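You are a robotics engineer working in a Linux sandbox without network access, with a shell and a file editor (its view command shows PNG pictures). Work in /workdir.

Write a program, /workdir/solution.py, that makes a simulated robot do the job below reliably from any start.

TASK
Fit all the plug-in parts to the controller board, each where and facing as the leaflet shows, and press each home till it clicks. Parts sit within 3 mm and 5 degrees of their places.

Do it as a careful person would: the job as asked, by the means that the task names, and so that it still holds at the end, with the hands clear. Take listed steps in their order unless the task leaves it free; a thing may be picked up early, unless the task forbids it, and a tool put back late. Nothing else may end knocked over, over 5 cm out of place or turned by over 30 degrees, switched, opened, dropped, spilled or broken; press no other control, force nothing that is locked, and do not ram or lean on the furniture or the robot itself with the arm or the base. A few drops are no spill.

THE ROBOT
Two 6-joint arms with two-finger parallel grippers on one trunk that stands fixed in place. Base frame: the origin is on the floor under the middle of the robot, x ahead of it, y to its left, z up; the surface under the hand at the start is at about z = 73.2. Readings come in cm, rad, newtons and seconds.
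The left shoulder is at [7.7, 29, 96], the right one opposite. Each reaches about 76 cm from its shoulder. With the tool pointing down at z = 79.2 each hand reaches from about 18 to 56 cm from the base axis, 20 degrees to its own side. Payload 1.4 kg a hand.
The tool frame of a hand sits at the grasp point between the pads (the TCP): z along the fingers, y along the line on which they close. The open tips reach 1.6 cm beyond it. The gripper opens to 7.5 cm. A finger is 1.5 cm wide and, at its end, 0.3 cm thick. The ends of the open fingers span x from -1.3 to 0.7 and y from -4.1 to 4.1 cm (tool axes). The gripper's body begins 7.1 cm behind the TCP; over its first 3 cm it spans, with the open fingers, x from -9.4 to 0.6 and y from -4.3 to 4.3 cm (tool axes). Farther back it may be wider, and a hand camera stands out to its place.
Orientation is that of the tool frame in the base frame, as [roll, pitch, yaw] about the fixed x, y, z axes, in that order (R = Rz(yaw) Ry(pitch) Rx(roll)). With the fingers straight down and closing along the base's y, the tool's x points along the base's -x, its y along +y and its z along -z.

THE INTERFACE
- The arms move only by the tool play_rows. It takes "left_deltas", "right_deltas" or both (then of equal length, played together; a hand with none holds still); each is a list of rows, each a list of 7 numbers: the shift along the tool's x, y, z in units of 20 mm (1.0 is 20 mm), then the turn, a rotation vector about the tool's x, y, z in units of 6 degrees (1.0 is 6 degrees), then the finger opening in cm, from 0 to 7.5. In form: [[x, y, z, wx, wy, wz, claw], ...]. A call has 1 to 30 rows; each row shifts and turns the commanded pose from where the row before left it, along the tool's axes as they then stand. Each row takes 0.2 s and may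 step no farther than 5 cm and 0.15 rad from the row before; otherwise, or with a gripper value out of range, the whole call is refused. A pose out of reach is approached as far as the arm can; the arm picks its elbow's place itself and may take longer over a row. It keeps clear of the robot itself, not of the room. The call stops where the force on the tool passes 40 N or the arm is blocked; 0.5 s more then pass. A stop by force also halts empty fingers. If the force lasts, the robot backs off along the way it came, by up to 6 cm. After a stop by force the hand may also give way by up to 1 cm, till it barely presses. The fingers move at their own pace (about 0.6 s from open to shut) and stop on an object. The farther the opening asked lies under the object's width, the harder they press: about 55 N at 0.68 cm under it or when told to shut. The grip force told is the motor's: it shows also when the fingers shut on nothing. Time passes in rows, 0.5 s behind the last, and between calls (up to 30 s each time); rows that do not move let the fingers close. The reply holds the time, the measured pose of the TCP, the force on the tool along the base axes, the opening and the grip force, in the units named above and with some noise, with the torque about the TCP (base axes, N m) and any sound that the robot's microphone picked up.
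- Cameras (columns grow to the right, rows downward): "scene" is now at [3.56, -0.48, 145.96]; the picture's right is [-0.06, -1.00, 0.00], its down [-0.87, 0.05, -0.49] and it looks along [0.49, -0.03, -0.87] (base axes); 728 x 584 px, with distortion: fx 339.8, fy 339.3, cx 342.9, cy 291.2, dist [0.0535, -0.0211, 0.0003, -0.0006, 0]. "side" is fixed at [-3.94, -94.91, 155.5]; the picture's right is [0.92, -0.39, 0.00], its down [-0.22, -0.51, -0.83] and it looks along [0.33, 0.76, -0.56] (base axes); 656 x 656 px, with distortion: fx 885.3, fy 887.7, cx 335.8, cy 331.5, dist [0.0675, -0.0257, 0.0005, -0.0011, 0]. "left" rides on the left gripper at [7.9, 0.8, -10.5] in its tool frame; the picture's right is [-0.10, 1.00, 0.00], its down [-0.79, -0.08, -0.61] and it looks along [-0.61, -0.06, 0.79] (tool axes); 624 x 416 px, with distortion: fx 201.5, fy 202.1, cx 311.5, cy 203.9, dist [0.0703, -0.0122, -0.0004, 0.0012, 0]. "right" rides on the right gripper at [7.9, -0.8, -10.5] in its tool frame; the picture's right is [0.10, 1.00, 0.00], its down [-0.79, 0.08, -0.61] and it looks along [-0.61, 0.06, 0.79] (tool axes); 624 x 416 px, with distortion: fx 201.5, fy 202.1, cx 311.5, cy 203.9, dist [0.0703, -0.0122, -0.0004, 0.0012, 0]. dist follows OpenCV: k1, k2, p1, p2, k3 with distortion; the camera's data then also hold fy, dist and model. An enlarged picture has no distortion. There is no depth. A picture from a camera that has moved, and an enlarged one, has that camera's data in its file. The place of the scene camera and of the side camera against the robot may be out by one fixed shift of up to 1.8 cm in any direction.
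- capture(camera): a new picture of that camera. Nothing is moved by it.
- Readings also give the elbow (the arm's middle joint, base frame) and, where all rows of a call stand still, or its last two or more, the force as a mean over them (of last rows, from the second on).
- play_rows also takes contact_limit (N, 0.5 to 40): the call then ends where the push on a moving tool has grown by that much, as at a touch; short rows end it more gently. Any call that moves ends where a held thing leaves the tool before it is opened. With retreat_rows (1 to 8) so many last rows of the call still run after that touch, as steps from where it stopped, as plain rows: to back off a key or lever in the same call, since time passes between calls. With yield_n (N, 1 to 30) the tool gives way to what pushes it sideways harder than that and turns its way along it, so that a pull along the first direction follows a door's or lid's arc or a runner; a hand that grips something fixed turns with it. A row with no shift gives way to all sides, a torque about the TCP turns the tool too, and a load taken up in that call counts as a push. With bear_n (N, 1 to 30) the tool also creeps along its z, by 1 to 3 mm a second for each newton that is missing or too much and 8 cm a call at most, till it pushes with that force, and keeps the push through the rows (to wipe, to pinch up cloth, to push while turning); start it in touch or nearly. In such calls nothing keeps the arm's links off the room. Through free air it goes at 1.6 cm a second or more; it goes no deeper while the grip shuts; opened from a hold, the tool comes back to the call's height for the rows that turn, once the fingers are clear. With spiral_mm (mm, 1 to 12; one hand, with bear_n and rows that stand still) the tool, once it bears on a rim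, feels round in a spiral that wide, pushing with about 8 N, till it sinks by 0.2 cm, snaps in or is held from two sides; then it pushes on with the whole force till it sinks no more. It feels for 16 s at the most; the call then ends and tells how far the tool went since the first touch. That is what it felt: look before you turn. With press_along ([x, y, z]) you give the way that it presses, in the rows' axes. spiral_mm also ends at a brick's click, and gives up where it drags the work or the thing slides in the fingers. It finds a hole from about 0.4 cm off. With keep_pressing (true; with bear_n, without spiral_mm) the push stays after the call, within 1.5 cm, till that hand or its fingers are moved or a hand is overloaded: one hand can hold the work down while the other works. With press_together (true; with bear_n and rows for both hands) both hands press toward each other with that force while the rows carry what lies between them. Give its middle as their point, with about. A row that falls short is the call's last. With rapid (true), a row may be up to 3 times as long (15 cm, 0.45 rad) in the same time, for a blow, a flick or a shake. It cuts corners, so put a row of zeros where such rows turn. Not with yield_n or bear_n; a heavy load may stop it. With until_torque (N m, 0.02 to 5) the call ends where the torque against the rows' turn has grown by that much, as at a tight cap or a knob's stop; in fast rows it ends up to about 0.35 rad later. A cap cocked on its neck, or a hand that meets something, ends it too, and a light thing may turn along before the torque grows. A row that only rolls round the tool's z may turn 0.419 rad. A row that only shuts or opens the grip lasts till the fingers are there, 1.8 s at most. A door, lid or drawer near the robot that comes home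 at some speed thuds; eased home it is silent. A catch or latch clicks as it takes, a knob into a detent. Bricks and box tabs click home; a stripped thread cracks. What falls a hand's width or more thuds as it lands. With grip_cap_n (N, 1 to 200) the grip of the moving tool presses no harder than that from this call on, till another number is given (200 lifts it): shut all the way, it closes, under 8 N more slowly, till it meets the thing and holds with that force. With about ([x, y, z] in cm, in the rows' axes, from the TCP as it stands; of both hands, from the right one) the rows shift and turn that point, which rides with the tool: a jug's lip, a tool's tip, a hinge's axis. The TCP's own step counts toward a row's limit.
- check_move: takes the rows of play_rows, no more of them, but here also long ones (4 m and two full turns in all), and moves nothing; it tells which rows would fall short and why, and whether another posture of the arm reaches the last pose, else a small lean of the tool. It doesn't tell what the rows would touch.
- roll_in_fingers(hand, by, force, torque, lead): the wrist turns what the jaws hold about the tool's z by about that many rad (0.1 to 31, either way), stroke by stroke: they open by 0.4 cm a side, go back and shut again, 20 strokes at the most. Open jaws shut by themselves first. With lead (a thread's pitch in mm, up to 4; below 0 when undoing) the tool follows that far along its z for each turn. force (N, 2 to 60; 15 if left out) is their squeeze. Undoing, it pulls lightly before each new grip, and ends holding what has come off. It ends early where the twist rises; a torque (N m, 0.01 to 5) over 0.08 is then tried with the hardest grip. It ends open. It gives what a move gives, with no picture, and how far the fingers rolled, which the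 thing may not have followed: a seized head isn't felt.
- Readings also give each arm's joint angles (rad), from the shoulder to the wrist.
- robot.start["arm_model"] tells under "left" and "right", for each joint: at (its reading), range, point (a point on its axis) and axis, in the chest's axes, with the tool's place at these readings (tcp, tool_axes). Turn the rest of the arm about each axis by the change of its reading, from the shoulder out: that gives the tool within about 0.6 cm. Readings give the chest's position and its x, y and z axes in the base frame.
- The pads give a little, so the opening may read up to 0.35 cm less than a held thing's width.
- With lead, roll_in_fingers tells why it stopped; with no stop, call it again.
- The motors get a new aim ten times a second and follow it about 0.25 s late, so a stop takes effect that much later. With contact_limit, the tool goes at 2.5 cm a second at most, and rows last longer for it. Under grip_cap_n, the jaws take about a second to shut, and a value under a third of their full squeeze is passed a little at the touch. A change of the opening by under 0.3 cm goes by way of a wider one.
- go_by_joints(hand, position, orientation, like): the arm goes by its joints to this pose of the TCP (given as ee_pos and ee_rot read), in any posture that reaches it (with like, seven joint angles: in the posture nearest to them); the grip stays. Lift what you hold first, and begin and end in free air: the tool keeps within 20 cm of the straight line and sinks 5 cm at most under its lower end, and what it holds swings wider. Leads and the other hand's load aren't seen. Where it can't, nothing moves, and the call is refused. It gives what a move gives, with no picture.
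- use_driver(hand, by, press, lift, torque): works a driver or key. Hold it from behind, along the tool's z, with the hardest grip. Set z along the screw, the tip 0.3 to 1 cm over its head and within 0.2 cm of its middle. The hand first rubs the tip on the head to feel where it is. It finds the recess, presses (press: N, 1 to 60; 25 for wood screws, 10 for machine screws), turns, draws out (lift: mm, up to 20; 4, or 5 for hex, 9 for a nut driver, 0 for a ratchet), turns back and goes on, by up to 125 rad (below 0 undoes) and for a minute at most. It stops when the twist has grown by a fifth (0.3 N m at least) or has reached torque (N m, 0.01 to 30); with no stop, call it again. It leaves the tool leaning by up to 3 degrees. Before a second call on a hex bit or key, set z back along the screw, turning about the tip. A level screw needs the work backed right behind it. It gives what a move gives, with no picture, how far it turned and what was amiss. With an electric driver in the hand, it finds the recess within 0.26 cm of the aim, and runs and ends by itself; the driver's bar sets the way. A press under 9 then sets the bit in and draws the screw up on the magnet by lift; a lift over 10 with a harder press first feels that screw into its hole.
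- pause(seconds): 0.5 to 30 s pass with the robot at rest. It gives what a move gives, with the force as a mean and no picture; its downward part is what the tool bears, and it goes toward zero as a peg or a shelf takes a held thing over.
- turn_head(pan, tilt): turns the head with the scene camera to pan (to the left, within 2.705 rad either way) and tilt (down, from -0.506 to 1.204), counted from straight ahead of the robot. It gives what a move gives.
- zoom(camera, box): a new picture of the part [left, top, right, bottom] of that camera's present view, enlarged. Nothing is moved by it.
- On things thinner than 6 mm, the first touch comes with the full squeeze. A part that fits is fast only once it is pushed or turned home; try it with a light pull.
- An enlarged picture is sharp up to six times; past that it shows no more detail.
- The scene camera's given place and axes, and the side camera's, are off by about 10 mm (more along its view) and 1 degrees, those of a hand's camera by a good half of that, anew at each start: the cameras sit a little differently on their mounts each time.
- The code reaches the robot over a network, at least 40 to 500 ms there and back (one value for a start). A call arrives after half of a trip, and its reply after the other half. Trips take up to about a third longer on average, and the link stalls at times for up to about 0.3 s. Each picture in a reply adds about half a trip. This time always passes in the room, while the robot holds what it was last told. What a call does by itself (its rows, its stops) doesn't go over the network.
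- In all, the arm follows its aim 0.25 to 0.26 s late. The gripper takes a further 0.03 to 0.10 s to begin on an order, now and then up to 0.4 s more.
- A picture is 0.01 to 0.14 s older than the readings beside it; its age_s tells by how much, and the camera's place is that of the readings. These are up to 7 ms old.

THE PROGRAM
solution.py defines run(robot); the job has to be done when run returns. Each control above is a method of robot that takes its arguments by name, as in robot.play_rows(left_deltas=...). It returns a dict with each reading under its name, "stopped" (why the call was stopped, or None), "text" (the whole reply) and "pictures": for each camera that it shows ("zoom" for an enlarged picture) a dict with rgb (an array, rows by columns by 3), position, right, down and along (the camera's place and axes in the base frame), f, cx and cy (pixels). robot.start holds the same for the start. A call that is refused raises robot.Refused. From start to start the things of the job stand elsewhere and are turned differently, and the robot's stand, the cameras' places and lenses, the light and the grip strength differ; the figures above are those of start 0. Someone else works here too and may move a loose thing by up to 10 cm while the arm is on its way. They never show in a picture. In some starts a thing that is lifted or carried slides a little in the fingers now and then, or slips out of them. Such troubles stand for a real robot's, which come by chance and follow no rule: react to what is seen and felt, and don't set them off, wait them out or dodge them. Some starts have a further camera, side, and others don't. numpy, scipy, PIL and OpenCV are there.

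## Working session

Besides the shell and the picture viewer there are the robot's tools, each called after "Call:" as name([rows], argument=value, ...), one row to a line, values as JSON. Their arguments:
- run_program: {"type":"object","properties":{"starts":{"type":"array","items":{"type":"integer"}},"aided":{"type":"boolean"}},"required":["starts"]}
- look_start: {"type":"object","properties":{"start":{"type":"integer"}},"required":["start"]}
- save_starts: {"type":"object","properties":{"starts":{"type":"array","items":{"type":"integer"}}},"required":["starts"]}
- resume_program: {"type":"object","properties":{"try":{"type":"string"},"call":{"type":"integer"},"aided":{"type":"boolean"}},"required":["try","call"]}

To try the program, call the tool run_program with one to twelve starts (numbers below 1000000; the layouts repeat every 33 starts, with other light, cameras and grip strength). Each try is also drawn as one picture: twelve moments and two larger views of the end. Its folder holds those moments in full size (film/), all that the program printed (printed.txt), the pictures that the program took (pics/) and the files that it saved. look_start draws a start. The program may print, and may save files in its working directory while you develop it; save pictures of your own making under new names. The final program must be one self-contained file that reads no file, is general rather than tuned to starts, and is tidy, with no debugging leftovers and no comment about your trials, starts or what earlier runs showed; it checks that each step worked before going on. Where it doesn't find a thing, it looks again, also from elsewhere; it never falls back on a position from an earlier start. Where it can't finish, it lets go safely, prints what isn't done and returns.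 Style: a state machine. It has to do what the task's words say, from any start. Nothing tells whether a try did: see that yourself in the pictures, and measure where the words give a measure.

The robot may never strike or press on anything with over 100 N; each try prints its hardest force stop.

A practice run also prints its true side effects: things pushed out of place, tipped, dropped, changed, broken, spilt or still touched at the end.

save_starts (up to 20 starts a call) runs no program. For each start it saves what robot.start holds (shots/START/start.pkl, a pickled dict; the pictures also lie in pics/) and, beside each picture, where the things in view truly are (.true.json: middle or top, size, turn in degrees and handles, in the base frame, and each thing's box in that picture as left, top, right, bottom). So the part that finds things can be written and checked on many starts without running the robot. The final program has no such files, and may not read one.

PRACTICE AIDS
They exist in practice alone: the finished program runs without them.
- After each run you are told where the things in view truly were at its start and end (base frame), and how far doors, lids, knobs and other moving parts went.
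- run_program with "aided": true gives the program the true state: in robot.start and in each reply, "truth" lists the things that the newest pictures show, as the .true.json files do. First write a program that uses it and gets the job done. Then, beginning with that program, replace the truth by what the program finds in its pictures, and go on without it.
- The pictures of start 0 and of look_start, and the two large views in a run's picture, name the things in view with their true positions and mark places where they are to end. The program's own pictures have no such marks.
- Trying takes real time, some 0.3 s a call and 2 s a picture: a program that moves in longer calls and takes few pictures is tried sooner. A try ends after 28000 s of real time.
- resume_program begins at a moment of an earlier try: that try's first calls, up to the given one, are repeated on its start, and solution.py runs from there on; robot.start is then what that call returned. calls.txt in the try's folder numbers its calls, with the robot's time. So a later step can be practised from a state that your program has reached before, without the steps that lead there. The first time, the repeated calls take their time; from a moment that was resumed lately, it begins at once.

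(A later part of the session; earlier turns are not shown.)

```bash
cd /workdir && cat src/geom.py && cat src/dev.py
```

```text
import functools
import itertools
import math

import cv2
import numpy as np
from scipy.spatial import ConvexHull
from scipy.spatial.transform import Rotation

# ---------------------------------------------------------------- poses (4 x 4, cm)

def unit(v):
    v = np.asarray(v, float)
    return v / max(np.linalg.norm(v), 1e-12)


def dot(a, b):
    return np.einsum("...i,...i->...", a, b)


def rot(v):
    return cv2.Rodrigues(np.asarray(v, float))[0]


def rotvec(R):
    return Rotation.from_matrix(R[:3, :3]).as_rotvec()


def rx(a):
    c, s = math.cos(a), math.sin(a)
    return np.array([[1, 0, 0], [0, c, -s], [0, s, c]], float)


def ry(a):
    c, s = math.cos(a), math.sin(a)
    return np.array([[c, 0, s], [0, 1, 0], [-s, 0, c]], float)


def rz(a):
    c, s = math.cos(a), math.sin(a)
    return np.array([[c, -s, 0], [s, c, 0], [0, 0, 1]], float)


def pose(R=None, p=(0, 0, 0)):
    T = np.eye(4)
    if R is not None:
        T[:3, :3] = R
    T[:3, 3] = p
    return T


def inv(T):
    return pose(T[:3, :3].T, -T[:3, :3].T @ T[:3, 3])


def apply(T, P):
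    return np.asarray(P, float) @ T[:3, :3].T + T[:3, 3]


def shifted(T, d):
    return pose(T[:3, :3], T[:3, 3] + np.asarray(d, float))


def turned(T, v, about):
    """T turned by the rotation vector v about a point, both in T's parent frame."""
    R = rot(v)
    return pose(R @ T[:3, :3], R @ (T[:3, 3] - about) + about)


def angle_between(A, B):
    return math.acos(min(1.0, max(-1.0, (np.sum(A[:3, :3] * B[:3, :3]) - 1) / 2)))


def blend(A, B, s):
    R = A[:3, :3] @ rot(s * rotvec(A[:3, :3].T @ B[:3, :3]))
    return pose(R, (1 - s) * A[:3, 3] + s * B[:3, 3])


def wrap(a):
    return (a + math.pi) % (2 * math.pi) - math.pi


def skew(v):
    return np.array([[0, -v[2], v[1]], [v[2], 0, -v[0]], [-v[1], v[0], 0]], float)


# ---------------------------------------------------------------- arm kinematics

SIDE = {"left": 1, "right": -1}
JOINT_LOW = np.array([-2.583, -1.536, 0.035, -1.536, -1.536, -2.059])
JOINT_HIGH = np.array([3.019, 2.059, 3.054, 1.536, 1.536, 2.059])
UPPER_ARM = 26.4
FOREARM = math.hypot(6.0, 24.5)
FOREARM_BEND = math.atan2(-6.0, 24.5)
LEAST_BEND = 0.2
WRIST_LINK = 7.4
WRIST_TO_TCP = np.array([4.4, 0.0, 16.64])
SHOULDER_Z = 96.0
# The robot keeps these balls on the tool (x, y, z, radius) clear of its pedestal and of the arm's own column.
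PEDESTAL_EDGE, COLUMN_RADIUS = np.array([19.0, 88.0]), 9.5
GUARDED = np.array([(0, 0, 0, -2), (-4.4, 0, -6, 2.2), (-4.4, 0, -11, 1.7), (-4.4, 0, -16.6, 0.1), (8.2, 0, -11.5, -1.1),
                    (-4.4, 4, -5, 0), (-4.4, -4, -5, 0)])


def joints_of(reply, hand):
    q = np.array(reply[hand + "_joint angles"], float)[[0, 1, 3, 4, 5, 6]]
    q[4] -= math.pi / 2
    return q


def arm_chain(hand, q):
    """The tool's pose, and a point on and the axis of each of the six joints."""
    s = -SIDE[hand]
    base = np.array([6.0, -30.0 * s, SHOULDER_Z])
    H = rz(s * q[0])
    out, across = H[:, 0], H[:, 1]
    up = np.array([0.0, 0.0, 1.0])

    def link(length, a):
        return length * (math.sin(a) * out + math.cos(a) * up)

    shoulder = base + 2.0 * out
    elbow = shoulder + link(UPPER_ARM, q[1])
    knuckle = elbow + link(FOREARM, q[1] + q[2] + FOREARM_BEND)
    pitch = q[1] + q[2] + q[3]
    wrist = knuckle + link(WRIST_LINK, pitch)
    R4 = H @ ry(pitch)
    R = R4 @ rx(s * q[4]) @ rz(s * q[5])
    points = np.array([base, shoulder, elbow, knuckle, wrist, wrist])
    axes = np.array([s * up, across, across, across, s * R4[:, 0], s * R[:, 2]])
    return pose(R, wrist + R @ WRIST_TO_TCP), points, axes


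def forward(hand, q):
    return arm_chain(hand, q)[0]


def inverse(hand, T, least_bend=0.0):
    """Joint angles (elbow up) for one or many tool poses. Limits aren't checked; out of reach the elbow is stretched."""
    s = -SIDE[hand]
    R = T[..., :3, :3]
    x, y, z = np.moveaxis(T[..., :3, 3] - R @ WRIST_TO_TCP - (6.0, -30.0 * s, SHOULDER_Z), -1, 0)
    heading = np.arctan2(y, x)
    cos, sin = np.cos(heading)[..., None], np.sin(heading)[..., None]
    out, across = cos * R[..., 0, :] + sin * R[..., 1, :], cos * R[..., 1, :] - sin * R[..., 0, :]
    pitch = np.arctan2(out[..., 2], R[..., 2, 2]) % (2 * math.pi)
    r, z = np.hypot(x, y) - 2.0 - WRIST_LINK * np.sin(pitch), z - WRIST_LINK * np.cos(pitch)
    bend = np.arccos(np.clip((r * r + z * z - UPPER_ARM ** 2 - FOREARM ** 2) / (2 * UPPER_ARM * FOREARM), -1, math.cos(least_bend)))
    q1 = np.arctan2(r, z) - np.arctan2(FOREARM * np.sin(bend), UPPER_ARM + FOREARM * np.cos(bend))
    q2 = bend - FOREARM_BEND
    return np.stack([s * heading, q1, q2, wrap(pitch - q1 - q2), s * np.arcsin(np.clip(-across[..., 2], -1, 1)),
                     s * np.arctan2(across[..., 0], across[..., 1])], -1)


def joint_margin(q):
    """How far (rad) the joints are from their limits and the elbow from being stretched."""
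    return np.minimum(np.minimum(q - JOINT_LOW, JOINT_HIGH - q).min(-1), 0.5 * (q[..., 2] + FOREARM_BEND - LEAST_BEND))


def body_room(hand, T):
    """The room between the robot's body and a hand at one or many tool poses."""
    P = GUARDED[:, :3] @ np.swapaxes(T[..., :3, :3], -1, -2) + T[..., None, :3, 3]
    beyond = P[..., ::2] - PEDESTAL_EDGE
    pedestal = np.linalg.norm(np.maximum(beyond, 0), axis=-1) + np.minimum(beyond.max(-1), 0)
    column = np.linalg.norm(P[..., :2] - (6.0, 30.0 * SIDE[hand]), axis=-1) - COLUMN_RADIUS
    return (np.minimum(pedestal, column) - GUARDED[:, 3]).min(-1)


def read_pose(reply, hand):
    return pose(Rotation.from_euler("xyz", reply[hand + "_ee_rot"]).as_matrix(), reply[hand + "_ee_pos"])


def tool_frame(z, y):
    z = unit(z)
    y = unit(y - np.dot(y, z) * z)
    return np.column_stack([np.cross(y, z), y, z])
"""Development wrapper: logs states, plans and looks; may limit the steps."""
import os,sys,time,pickle,traceback
import job,moves
from job import *
np.set_printoptions(precision=2,suppress=True,linewidth=200)
class Spy:
    def __init__(s,r): s.r=r;s.n=0;s.start=r.start;s.Refused=r.Refused;s.t=0;s.real={};s.truth=None
    def __getattr__(s,k):
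        f=getattr(s.r,k)
        def g(**a):
            t0=time.time();rep=f(**a);s.n+=1;s.t=rep.get('t',s.t);s.truth=rep.get('truth') or s.truth;s.real[k]=s.real.get(k,0)+time.time()-t0
            if rep.get('stopped') or rep.get('heard'): print('   #%d'%s.n,k,'STOP',str(rep.get('stopped'))[:90],'HEARD',rep.get('heard'))
            extra=[x for x in rep if x not in KNOWN and not x.startswith(('left_','right_')) and 'times' not in x and 'allow a turn' not in x and 'stopped in' not in x]
            if k=='check_move': print('   #%d check'%s.n,rep['text'][:120])
            elif extra: print('   #%d extra'%s.n,{x:rep[x] for x in extra})
            return rep
        return g
KNOWN={'truth','stops so far','stopped','text','t','chest position','chest axes','head pan, tilt','pictures','taken','heard'}
def gs(g):
    f=int(g.family[0]);ph=(f%48//2)*15;ph-=360*(ph>180)
    return '%s%+d%s tip%s'%('xyz?'[f//48],ph,'-+'[f%2],apply(g.G[0],[-.09,0,1.6]).round(2).tolist())
def ps(p):
    if not np.isfinite(p.cost): return 'NONE'
    return '%.1f %s %s %s'%(p.cost,p.arm.hand[0],gs(p.grasp),p.action)+(' > '+gs(p.taken)+' gap %.2f %.1f'%tuple(gripper_gaps(p.grasp,p.taken,P)[0,0] for P in (TIP_POINTS,BODY_POINTS)) if p.action=='pass' else '')+(' %s'%(p.T[:3,3].round()) if p.action!='fit' else '')
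def pe(a,b,c=np.zeros(3)):
    e=pose_error(a,b,c);return '%s %s'%(np.degrees(e[:3]).round(1),e[3:])
LOG=[]
def wrap_fn(owner,name,after,before=None):
    f=getattr(owner,name)
    def g(*a,**k):
        pre=before(*a,**k) if before else None
        r=f(*a,**k);after(r,pre,*a,**k);return r
    g.__name__=name;setattr(owner,name,g)
def main(robot,skip=(),clear=True,only_clear=False,limit=2400):
    cv2.setNumThreads(1);out=sys.stdout;sys.stdout=open('dev.txt','w',buffering=1)
    spy=Spy(robot);J=Job(spy);J.given_up=set(skip);t0=time.time();c0=time.process_time()
    if not clear:
        for p in J.loose: p.moves=6
    def look(r,pre,arm,*a,**k):
        r.n=spy.n;LOG.append(dict(n=spy.n,hand=arm.hand,camera=arm.camera(),mount=arm.camera_on_tool(),width=arm.width,gains=arm.gains,state=J.now,kind=J.part and J.part.kind.name,T=J.part and J.part.T,C=J.hold and J.hold.C,grasp=J.hold and J.hold.grasp,seen=J.seen,seat=J.plan and J.plan.T,fitted=list(J.fitted),others=[(p.kind.name,p.T) for p in J.others(J.part)]))
    wrap_fn(Arm,'look',look)
    def see(r,pre,h,p): print('   #%d hold %.2f w%.2f'%(spy.n,h.support,h.arm.width),pe(h.arm.camera_on_tool()@h.C,h.arm.camera_on_tool()@pre,h.grasp.contact[0]));LOG[-1]['C2']=h.C
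    wrap_fn(Hold,'see',see,lambda h,p:h.C)
    def loc(r,pre,arm,part,*a): print('   #%d locate %.2f'%(spy.n,part.score),None if r is None else pe(r,part.T,part.model.centre));LOG[-1]['found']=r
    wrap_fn(job,'locate',loc)
    def bd(r,pre,m,p,C,place,reach): print('   #%d board %.2f'%(spy.n,r.support),pe(r.T,C,place));LOG[-1]['board']=r.T
    wrap_fn(job,'board_in',bd)
    def force(arm): return np.array(arm.reply.get(arm.hand+'_mean force',arm.reply[arm.hand+'_force'])).round()
    shift=[np.zeros(3)]
    def true_off(mid):
        if not spy.truth: return ''
        t=min(spy.truth,key=lambda t:np.linalg.norm(np.array(t['centre'])-mid));return np.array(t['centre']),t
    def ps_in(r,pre,p,C,h,reach): print('   #%d passed %.2f'%(spy.n,r.support),pe(r.T,C,h.part.model.centre));LOG[-1]['got']=r.T
    wrap_fn(job,'passed_in',ps_in)
    def off(p,*a,**k):
        h=J.hold;r=inv(J.seen)@h.T;raw=inv(J.seen)@h.arm.camera()@h.C;tr='';m=J.part.model.centre
        if spy.truth:
            c,t=true_off(apply(h.T,m));d=apply(inv(J.plan.T),c+shift[0])-apply(raw,m);way=inv(J.seen)[:3,:3]@h.arm.camera()[:3,:3]@h.sight_line
            tr='true-raw %s e~%.2f'%(d,d[2]/way[2])
        print('      off' if p is None else '      TOUCH %.2f'%p,r[:3,3]-[0,0,J.part.kind.depth],np.degrees(rotvec(r)).round(1),'F',force(h.arm),'e %.2f'%h.error,tr)
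    wrap_fn(Job,'sight',lambda r,pre,J,reach:(reach>.5) and off(None));wrap_fn(Hold,'touches',off)
    wrap_fn(Job,'plan_pick',lambda r,pre,*a:print('   plan',ps(r)))
    wrap_fn(Planner,'carry_on',lambda r,pre,*a:print('   next',ps(r)))
    wrap_fn(Arm,'reach',lambda r,pre,arm,goal,within=np.inf,**k:within<9 and print('   reach %d calls'%(spy.n-pre),(inv(goal)@arm.tool)[:3,3]),lambda *a,**k:spy.n)
    wrap_fn(Arm,'creep',lambda r,pre,*a:a[2]>3 and print('   creep',r,spy.n-pre),lambda *a:spy.n)
    wrap_fn(Arm,'find_fingers',lambda r,pre,*a:print('   fingers',r))
    wrap_fn(Calibration,'add',lambda r,pre,c,arm,p,got:print('   #%d cal %.2f'%(spy.n,got.support),pre),lambda c,arm,p,got:pe(got.T,inv(arm.camera())@c.board,BOARD.centre))
    def pushed(r,pre,arm,q,point,F,*a):
        if J.now=='loosen': print('   stroke',apply(inv(J.bench.board.T),arm.tool@[0,0,1.2,1]if 0 else apply(arm.tool,[0,0,1.2])),'yaw %.0f'%np.degrees(np.arctan2(arm.tool[1,1],arm.tool[0,1])),'w',arm.width,'tq',arm.reply[arm.hand+'_wrist_torque'][2])
        if J.now=='press': print('   push',F[2],force(arm),'z %.2f'%arm.tool[2,3],arm.sounds)
    wrap_fn(Arm,'push',pushed)
    TRACE=[]
    wrap_fn(Arm,'hear',lambda r,pre,arm,rep:TRACE.append(dict(n=spy.n,hand=arm.hand,tool=arm.tool,q=arm.joints,aim=arm.aim-arm.stance.read,w=arm.width,claw=arm.claw,F=force(arm),state=J.now,seen=J.seen,board=J.bench and J.bench.board.T)))
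    def near(r,pre,*a,**k):
        if J.now in('nestle','verify'): LOG[-1]['got']=r.T
        if J.now=='verify': print('   #%d home %.2f'%(spy.n,r.support),pe(r.T,a[2]))
        if J.now=='nestle': print('   #%d near %.2f'%(spy.n,r.support),'dz %.2f'%clearance(J.planner.relief,J.plan.arm.tool[None],J.plan.arm.claw,TIP_POINTS,0.0)[0])
    wrap_fn(job,'find_near',near)
    for mod in (job,moves): wrap_fn(mod,'turned_round',lambda r,pre,*a:r is not None and print('   #%d TURNED ROUND %.2f'%(spy.n,r.support)))
    wrap_fn(job,'at_height',lambda r,pre,*a:J.now=='nestle' and print('      tip',apply(inv(r)@J.plan.arm.tool,[-.09,0,1.6]),'slid',(r-a[1])[:3,3]))
    state=J.begin
    try:
        while state is not None and spy.t<limit:
            J.now=state.__name__
            if J.now=='approach' and only_clear and J.due: break
            print('[%d t%.0f r%.0f] %s'%(spy.n,spy.t,time.time()-t0,J.now),J.part.kind.name if J.part and J.now!='choose' else '')
            try: state=state()
            except Trouble as e: print('TROUBLE',e);TR.append('%d:%s'%(spy.n,str(e).replace('the ','')));state=J.recover
            if J.now=='calibrate' and 'truth' in robot.start:
                import json;n=int(os.getcwd().split('start')[-1]);c=[t for t in json.load(open('/workdir/shots/%d/pics/000_scene.true.json'%(n%33)))['things'] if 'card' in t['name']][0]['centre']
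                shift[0]=J.bench.board.T[:3,3]-[c[0]-7.3,c[1]-29,75.26];print('   frame',shift[0],np.degrees(np.arctan2(J.bench.board.T[1,0],J.bench.board.T[0,0])))
            if J.now=='find_parts' and spy.n<45:
                for p in J.loose: print('   ',p.kind.name,None if p.T is None else '%s tilt %.0f yaw %.0f score %.2f'%(p.middle.round(1),np.degrees(np.arccos(np.clip(p.T[2,2],-1,1))),np.degrees(np.arctan2(p.T[1,0],p.T[0,0])),p.score))
    except Exception as e: traceback.print_exc(file=sys.stdout);TR.insert(0,'CRASH %r'%e)
    if J.bench: J.bench.view=None
    pickle.dump(dict(trace=TRACE,log=LOG,bench=J.bench,errors=[a.errors for a in J.arms]),open('log.pkl','wb'))
    import resource
    msg='real %.0f cpu %.0f sim %.0f calls %d mem %d fitted %d %s'%(time.time()-t0,time.process_time()-c0,spy.t,spy.n,resource.getrusage(0).ru_maxrss/1000,len(J.fitted),TR)
    print(msg);sys.stdout=out;print(msg[:500])
TR=[]
```

```bash
cd /workdir && cat src/vision.py
```

```text
from geom import *

# ---------------------------------------------------------------- box models and their fit to pictures

# Material: colour (RGB) of an upper face in ordinary light, darkest and brightest share of it that is to be expected.
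MATERIALS = {
    "blue": ((32, 66, 142), 0.3, 1.6), "purple": ((82, 44, 130), 0.3, 1.6),
    "red": ((190, 50, 46), 0.28, 1.4), "yellow": ((214, 175, 45), 0.3, 1.35),
    "orange": ((222, 123, 50), 0.3, 1.35), "green": ((60, 148, 80), 0.26, 1.5),
    "grey": ((146, 149, 159), 0.3, 1.4), "white": ((205, 205, 206), 0.3, 1.4),
    "black": ((44, 44, 48), 0.2, 1.9), "gold": ((105, 90, 48), 0.25, 2.0),
    "silver": ((160, 160, 164), 0.3, 1.7), "pcb": ((42, 110, 65), 0.35, 1.6),
    "steel": ((84, 92, 103), 0.35, 1.6), "pink": ((189, 137, 151), 0.35, 1.3),
}
MATERIAL_INDEX = {name: i for i, name in enumerate(MATERIALS)}
COLOURS = np.array([m[0] for m in MATERIALS.values()], np.float32)
SHADES = np.array([m[1:] for m in MATERIALS.values()], np.float32)
GREY = np.full(3, 1 / 3, np.float32)
CORNERS = np.array([(i, j, k) for i in (0, 1) for j in (0, 1) for k in (0, 1)], float)


def tint_misfit(rgb, colour, shade, sheen=0.38):
    """How far colours are from what a colour can look like in shade or with some sheen; 1 is doubtful."""
    level, own_level = rgb @ GREY, colour @ GREY + 1e-3
    tint, own_tint = rgb - level[..., None], colour - own_level[..., None]
    plain = level / own_level
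    by_tint = dot(tint, own_tint) / (dot(own_tint, own_tint) + 1e-3)
    rest = tint - np.clip(by_tint, (1 - sheen) * plain, 1.2 * plain)[..., None] * own_tint
    off_level = np.log((plain + 0.02) / np.clip(plain + 0.02, shade[..., 0], shade[..., 1])) / 0.25
    return np.sqrt(dot(rest, rest) / (0.13 * level + 5.0) ** 2 + off_level ** 2)


def colour_misfit(rgb, material):
    return tint_misfit(rgb, COLOURS[material], SHADES[material])


class Picture:
    """An undistorted picture with its camera's told pose T."""

    def __init__(self, rgb, f, cx, cy, T):
        self.rgb, self.f, self.c, self.T = rgb, f, np.array([cx, cy], float), T
        self.size = np.array(rgb.shape[1::-1])
        self.blockers = []
        self.balance(1.0)

    def balance(self, gains):
        self.image = cv2.GaussianBlur(self.rgb * np.float32(gains), (0, 0), 0.7)
        self.backdrop = None

    @classmethod
    def of(cls, p):
        axes = Rotation.from_matrix(np.column_stack([p["right"], p["down"], p["along"]])).as_matrix()
        return cls(np.ascontiguousarray(p["rgb"]), p["f"], p["cx"], p["cy"], pose(axes, p["position"]))

    def project(self, P):
        return self.c + self.f * P[..., :2] / np.maximum(P[..., 2:], 0.5)

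    def rays(self, uv):
        return np.concatenate([(uv - self.c) / self.f, np.ones(uv.shape[:-1] + (1,))], -1)

    def inside(self, uv, margin=0.0):
        return np.all((uv >= margin) & (uv <= self.size - 1 - margin), axis=-1)

    def sample(self, uv):
        flat = uv.reshape(len(uv), -1, 2).astype(np.float32)
        got = cv2.remap(self.image, flat, None, cv2.INTER_LINEAR, borderMode=cv2.BORDER_REPLICATE)
        return got.reshape(uv.shape[:-1] + (3,))

    def hidden(self, P):
        """Which points (camera frame) lie behind one of the blockers."""
        out = np.zeros(len(P), bool)
        for blocker, C in self.blockers:
            out |= blocker.depths(C, P / P[:, 2:]) < P[:, 2] - 0.06
        return out


class Model:
    """A rigid thing of boxes: (x0, x1, y0, y1, z0, z1, material[, weight of its edges])."""

    def __init__(self, boxes):
        self.boxes = boxes
        spans = np.array([b[:6] for b in boxes], float).reshape(-1, 3, 2)
        self.lo, self.hi = spans.min(2), spans.max(2)
        self.material = np.array([MATERIAL_INDEX[b[6]] for b in boxes])
        self.weight = np.array([b[7] if len(b) > 7 else 1.0 for b in boxes])
        self.low, self.high = self.lo.min(0), self.hi.max(0)
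        self.centre = (self.low + self.high) / 2
        self.radius = np.linalg.norm(self.high - self.low) / 2
        self.corners = (self.lo[:, None] + CORNERS * (self.hi - self.lo)[:, None]).reshape(-1, 3)
        self.outline = self.low + CORNERS * (self.high - self.low)
        self.sampled = {}

    def cast(self, C, rays):
        """Depth, box and face (0..5) that each camera ray meets first; C is the model's pose in the camera."""
        if len(rays) > 8000:
            return tuple(map(np.concatenate, zip(self.cast(C, rays[:8000]), self.cast(C, rays[8000:]))))
        origin = inv(C)[:3, 3].astype(np.float32)
        d = (rays @ C[:3, :3]).astype(np.float32)
        step = 1 / np.where(np.abs(d) < 1e-7, np.float32(1e-7), d)
        lo, hi = self.lo.astype(np.float32) - origin, self.hi.astype(np.float32) - origin
        near, far, entries = None, None, []
        for k in range(3):
            a, b = step[:, k, None] * lo[:, k], step[:, k, None] * hi[:, k]
            entries.append(np.minimum(a, b))
            near = entries[k] if k == 0 else np.maximum(near, entries[k])
            far = np.maximum(a, b) if k == 0 else np.minimum(far, np.maximum(a, b))
        near = np.where((near < far) & (near > 0), near, np.inf)
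        box = near.argmin(1)
        rows = np.arange(len(d))
        depth = near[rows, box]
        axis = np.argmax([e[rows, box] for e in entries], axis=0)
        return depth, np.where(np.isfinite(depth), box, -1), 2 * axis + (d[rows, axis] < 0)

    def depths(self, C, rays):
        return self.cast(C, rays)[0]

    def edge_points(self, spacing):
        """Points along all box edges: box, place in the box (0..1 each way) and the edge's axis."""
        key = round(2 * math.log2(spacing))
        if key not in self.sampled:
            box, place, axis = [], [], []
            for i in np.flatnonzero(self.weight > 0):
                for a in range(3):
                    n = int((self.hi[i, a] - self.lo[i, a]) / 2 ** (key / 2) + 0.3)
                    if n:
                        p = np.repeat(CORNERS[CORNERS[:, a] == 0], n, axis=0)
                        p[:, a] = np.tile((np.arange(n) + 0.75) / (n + 0.5), 4)
                        box.append(np.full(4 * n, i))
                        place.append(p)
                        axis.append(np.full(4 * n, a))
            self.sampled[key] = tuple(np.concatenate(x) for x in (box, place, axis))
        return self.sampled[key]

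    def points(self, box, place):
        return self.lo[box] + place * (self.hi[box] - self.lo[box])


class Edges:
    """The points of a model's edges that a picture should show, with the materials on their two sides."""

    def __init__(self, model, picture, C, pixels=5.0):
        distance = max(apply(C, model.centre)[2], 5.0)
        box, place, axis = model.edge_points(pixels * distance / picture.f)
        P = model.points(box, place)
        eye = inv(C)[:3, 3]
        facing = np.where(place == 0, eye < P, np.where(place == 1, eye > P, False)).any(1)
        Q = apply(C, P)
        keep = facing & (Q[:, 2] > 3) & picture.inside(picture.project(Q), 4)
        keep[keep] = ~picture.hidden(Q[keep])
        box, place, axis, P, Q = box[keep], place[keep], axis[keep], P[keep], Q[keep]
        uv = picture.project(Q)
        normal = edge_normals(picture, C, Q, axis)
        (da, ba, fa), (db, bb, fb) = (model.cast(C, picture.rays(uv + s * normal * 0.0015 * picture.f / distance))
                                      for s in (-1, 1))
        ma, mb = np.where(ba >= 0, model.material[ba], -1), np.where(bb >= 0, model.material[bb], -1)
        seen = np.abs(np.minimum(da, db) - Q[:, 2]) < 0.025
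        seen &= (ma != mb) | (fa != fb)
        seen &= np.abs((C[:3, :3].T[axis] * Q).sum(1)) < 0.97 * np.linalg.norm(Q, axis=1)
        self.box, self.place, self.axis, self.P = box[seen], place[seen], axis[seen], P[seen]
        self.sides = np.column_stack([ma, mb])[seen]
        self.faces = np.column_stack([fa, fb])[seen]
        self.weight = model.weight[self.box] * np.where(ma == mb, 0.5, 1.0)[seen]

    def search(self, picture, C, reach):
        """Where each point's edge lies in the picture: pixels, normals and how clear the find is (0..1)."""
        Q = apply(C, self.P)
        uv, normal = picture.project(Q), edge_normals(picture, C, Q, self.axis)
        n = int(math.ceil(reach)) + 1
        steps = np.arange(-n - 2, n + 3, dtype=np.float32)
        line = uv[:, None] + steps[:, None] * normal[:, None]
        along = 1.2 * normal[:, None, ::-1] * (1, -1)
        rgb = (picture.sample(line) + picture.sample(line + along) + picture.sample(line - along)) / 3
        slope = np.linalg.norm(rgb[:, 3:-1] - rgb[:, 1:-3], axis=2)
        score = slope / (slope + 0.1 * rgb[:, 2:-2].mean(2) + 8.0)
        for side, colours in enumerate((rgb[:, :-4], rgb[:, 4:])):
            material = self.sides[:, side, None]
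            fits = 1 / (1 + (colour_misfit(colours, np.maximum(material, 0)) / 1.5) ** 2)
            score *= np.where(material >= 0, 0.1 + 0.9 * fits, 0.8)
        expected = COLOURS[self.sides[:, 1]] - COLOURS[self.sides[:, 0]]
        known = (self.sides >= 0).all(1) & (self.sides[:, 0] != self.sides[:, 1])
        against = np.einsum("ksc,kc->ks", rgb[:, 3:-1] - rgb[:, 1:-3], expected) < 0
        score = np.where(known[:, None] & against, 0.4 * score, score)[:, 1:-1]
        peak = (slope[:, 1:-1] >= slope[:, :-2]) & (slope[:, 1:-1] > slope[:, 2:])
        offsets = steps[3:-3]
        best = np.argmax(score * peak * np.exp(-0.7 * (offsets / reach) ** 2), axis=1)
        rows = np.arange(len(uv))
        a, b, c = (slope[rows, best + k] for k in range(3))
        shift = offsets[best] + np.clip(0.5 * (a - c) / np.minimum(a - 2 * b + c, -1e-6), -0.5, 0.5)
        return uv + shift[:, None] * normal, normal, (score * peak)[rows, best]


def edge_normals(picture, C, Q, axis):
    t = picture.project(Q + 0.01 * C[:3, :3].T[axis]) - picture.project(Q)
    t /= np.linalg.norm(t, axis=1, keepdims=True) + 1e-12
    return t[:, ::-1] * (1, -1)


def edge_system(picture, Q, found, normal, pivot):
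    """Pixel misses along the normals, and their change with a turn about the pivot and a shift (camera axes)."""
    miss = ((found - picture.project(Q)) * normal).sum(1)
    g = np.column_stack([normal, -(normal * Q[:, :2]).sum(1) / Q[:, 2]]) * (picture.f / Q[:, 2:])
    return miss, np.hstack([np.cross(Q - pivot, g), g])


class Fit:
    """A fitted pose T, its information matrix (turn about the model's centre, shift) and the share of edges met."""

    def __init__(self, T, information, support, count):
        self.T, self.information, self.support, self.count = T, information, support, count


def fit(model, views, T, reaches=(8, 5, 3, 2, 2), prior=None, pixels=5.0):
    """Fit the pose T of a model to views: (picture, its camera's pose). prior is (pose, information matrix)."""
    views = [(picture, inv(camera)) for picture, camera in views]
    H, support, count, edges, placed = np.zeros((6, 6)), 0.0, 0, None, None
    for reach in reaches:
        if placed is None or angle_between(placed, T) > 0.04 or np.linalg.norm(placed[:3, 3] - T[:3, 3]) > 0.25:
            edges, placed = [Edges(model, picture, V @ T, pixels) for picture, V in views], T
        used = [(picture, V, e, e.search(picture, V @ T, reach)) for (picture, V), e in zip(views, edges) if len(e.P)]
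        count = sum(len(e.P) for e in edges)
        if count < 8:
            return Fit(T, np.zeros((6, 6)), 0.0, count)
        for scale in (reach * 0.6, reach * 0.35, reach * 0.25):
            centre = apply(T, model.centre)
            H, b, met, total = np.zeros((6, 6)), np.zeros(6), 0.0, 0.0
            for picture, V, e, (found, normal, clear) in used:
                miss, J = edge_system(picture, apply(V @ T, e.P), found, normal, apply(V, centre))
                J = np.hstack([J[:, :3] @ V[:3, :3], J[:, 3:] @ V[:3, :3]])
                w = e.weight * clear / (1 + (miss / max(scale, 0.6)) ** 2) ** 2
                H += J.T @ (J * w[:, None]) * 0.5
                b += J.T @ (miss * w) * 0.5
                met += np.sum(e.weight * np.minimum(clear / 0.3, 1) / (1 + (miss / 1.2) ** 4))
                total += e.weight.sum()
            support = met / total
            A = H + np.diag([3.0, 3.0, 3.0, 1.0, 1.0, 1.0])
            if prior is not None:
                A = A + prior[1]
                b = b + prior[1] @ pose_error(prior[0], T, model.centre)
            step = np.linalg.solve(A, b)
            T = shifted(turned(T, step[:3], centre), step[3:])
    return Fit(T, H, support, count)


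def pose_error(goal, T, point):
    """The turn about a point of T's own and the shift of that point that take T to the goal."""
    return np.concatenate([rotvec(goal[:3, :3] @ T[:3, :3].T), apply(goal, point) - apply(T, point)])


def information(turn, shift):
    return np.diag(1 / np.concatenate([np.broadcast_to(turn, 3), np.broadcast_to(shift, 3)]) ** 2)


def best_shift(model, picture, C, radius, pixels=5.0):
    """C turned about the camera so that the model's edges meet the picture's best, within radius pixels."""
    e = Edges(model, picture, C, pixels)
    if len(e.P) < 8:
        return C
    Q = apply(C, e.P)
    uv, normal = picture.project(Q), edge_normals(picture, C, Q, e.axis)
    shrink = 2 if radius > 12 else 1
    lo = np.maximum(uv.min(0) - radius - 6, 0).astype(int)
    hi = np.minimum(uv.max(0) + radius + 7, picture.size).astype(int)
    image = cv2.GaussianBlur(picture.image[lo[1]:hi[1], lo[0]:hi[0]], (0, 0), 0.5 * shrink)[::shrink, ::shrink]
    gx, gy = (cv2.Sobel(image, cv2.CV_32F, 1 - k, k) / 4 for k in (0, 1))
    floor = 0.12 * image.mean(2) + 10
    r = int(radius / shrink)
    pad = r + 3
    maps = []
    for k in range(8):
        g = np.linalg.norm(gx * math.cos(k * math.pi / 8) + gy * math.sin(k * math.pi / 8), axis=2)
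        full = np.sqrt((gx ** 2 + gy ** 2).sum(2)) + 1e-3
        maps.append(np.pad(cv2.blur(g / (g + floor) * (g / full) ** 3, (2, 2)), pad))
    likely = {m: np.pad(0.15 + 0.85 / (1 + (colour_misfit(image, m) / 1.5) ** 2), pad)
              for m in np.unique(e.sides[e.sides >= 0])}
    total = np.zeros((2 * r + 1, 2 * r + 1), np.float32)
    direction = np.round(np.arctan2(normal[:, 1], normal[:, 0]) / (math.pi / 8)).astype(int) % 8

    def window(a, p):
        x, y = np.round((p - lo) / shrink).astype(int) + 3
        return a[y:y + 2 * r + 1, x:x + 2 * r + 1]

    for i in np.linspace(0, len(uv) - 1, min(len(uv), 700)).astype(int):
        s = e.weight[i] * window(maps[direction[i]], uv[i])
        for side, sign in enumerate((-1, 1)):
            if e.sides[i, side] >= 0:
                s = s * window(likely[e.sides[i, side]], uv[i] + 2.5 * sign * normal[i])
        total += s
    y, x = np.unravel_index(np.argmax(total), total.shape)
    middle = uv.mean(0)
    a, b = (unit(picture.rays(p)) for p in (middle, middle + shrink * np.array([x - r, y - r])))
    return turned(C, np.cross(a, b), np.zeros(3))


def find_near(model, picture, C, radius, turns=(0.0,), prior=None, pixels=5.0):
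    """The best fit around a roughly known pose C in the camera, tried at several turns about the line of sight."""
    best = None
    for angle in turns:
        centre = apply(C, model.centre)
        start = best_shift(model, picture, turned(C, angle * unit(centre), centre), radius, pixels)
        first = min(12.0, max(3.0, 0.06 * model.radius * picture.f / centre[2]))
        got = fit(model, [(picture, np.eye(4))], start, (first, 0.7 * first, 0.5 * first, 2.5, 2, 2),
                  None if prior is None else (start, prior), pixels)
        if best is None or got.support > best.support:
            best = got
    return best
```

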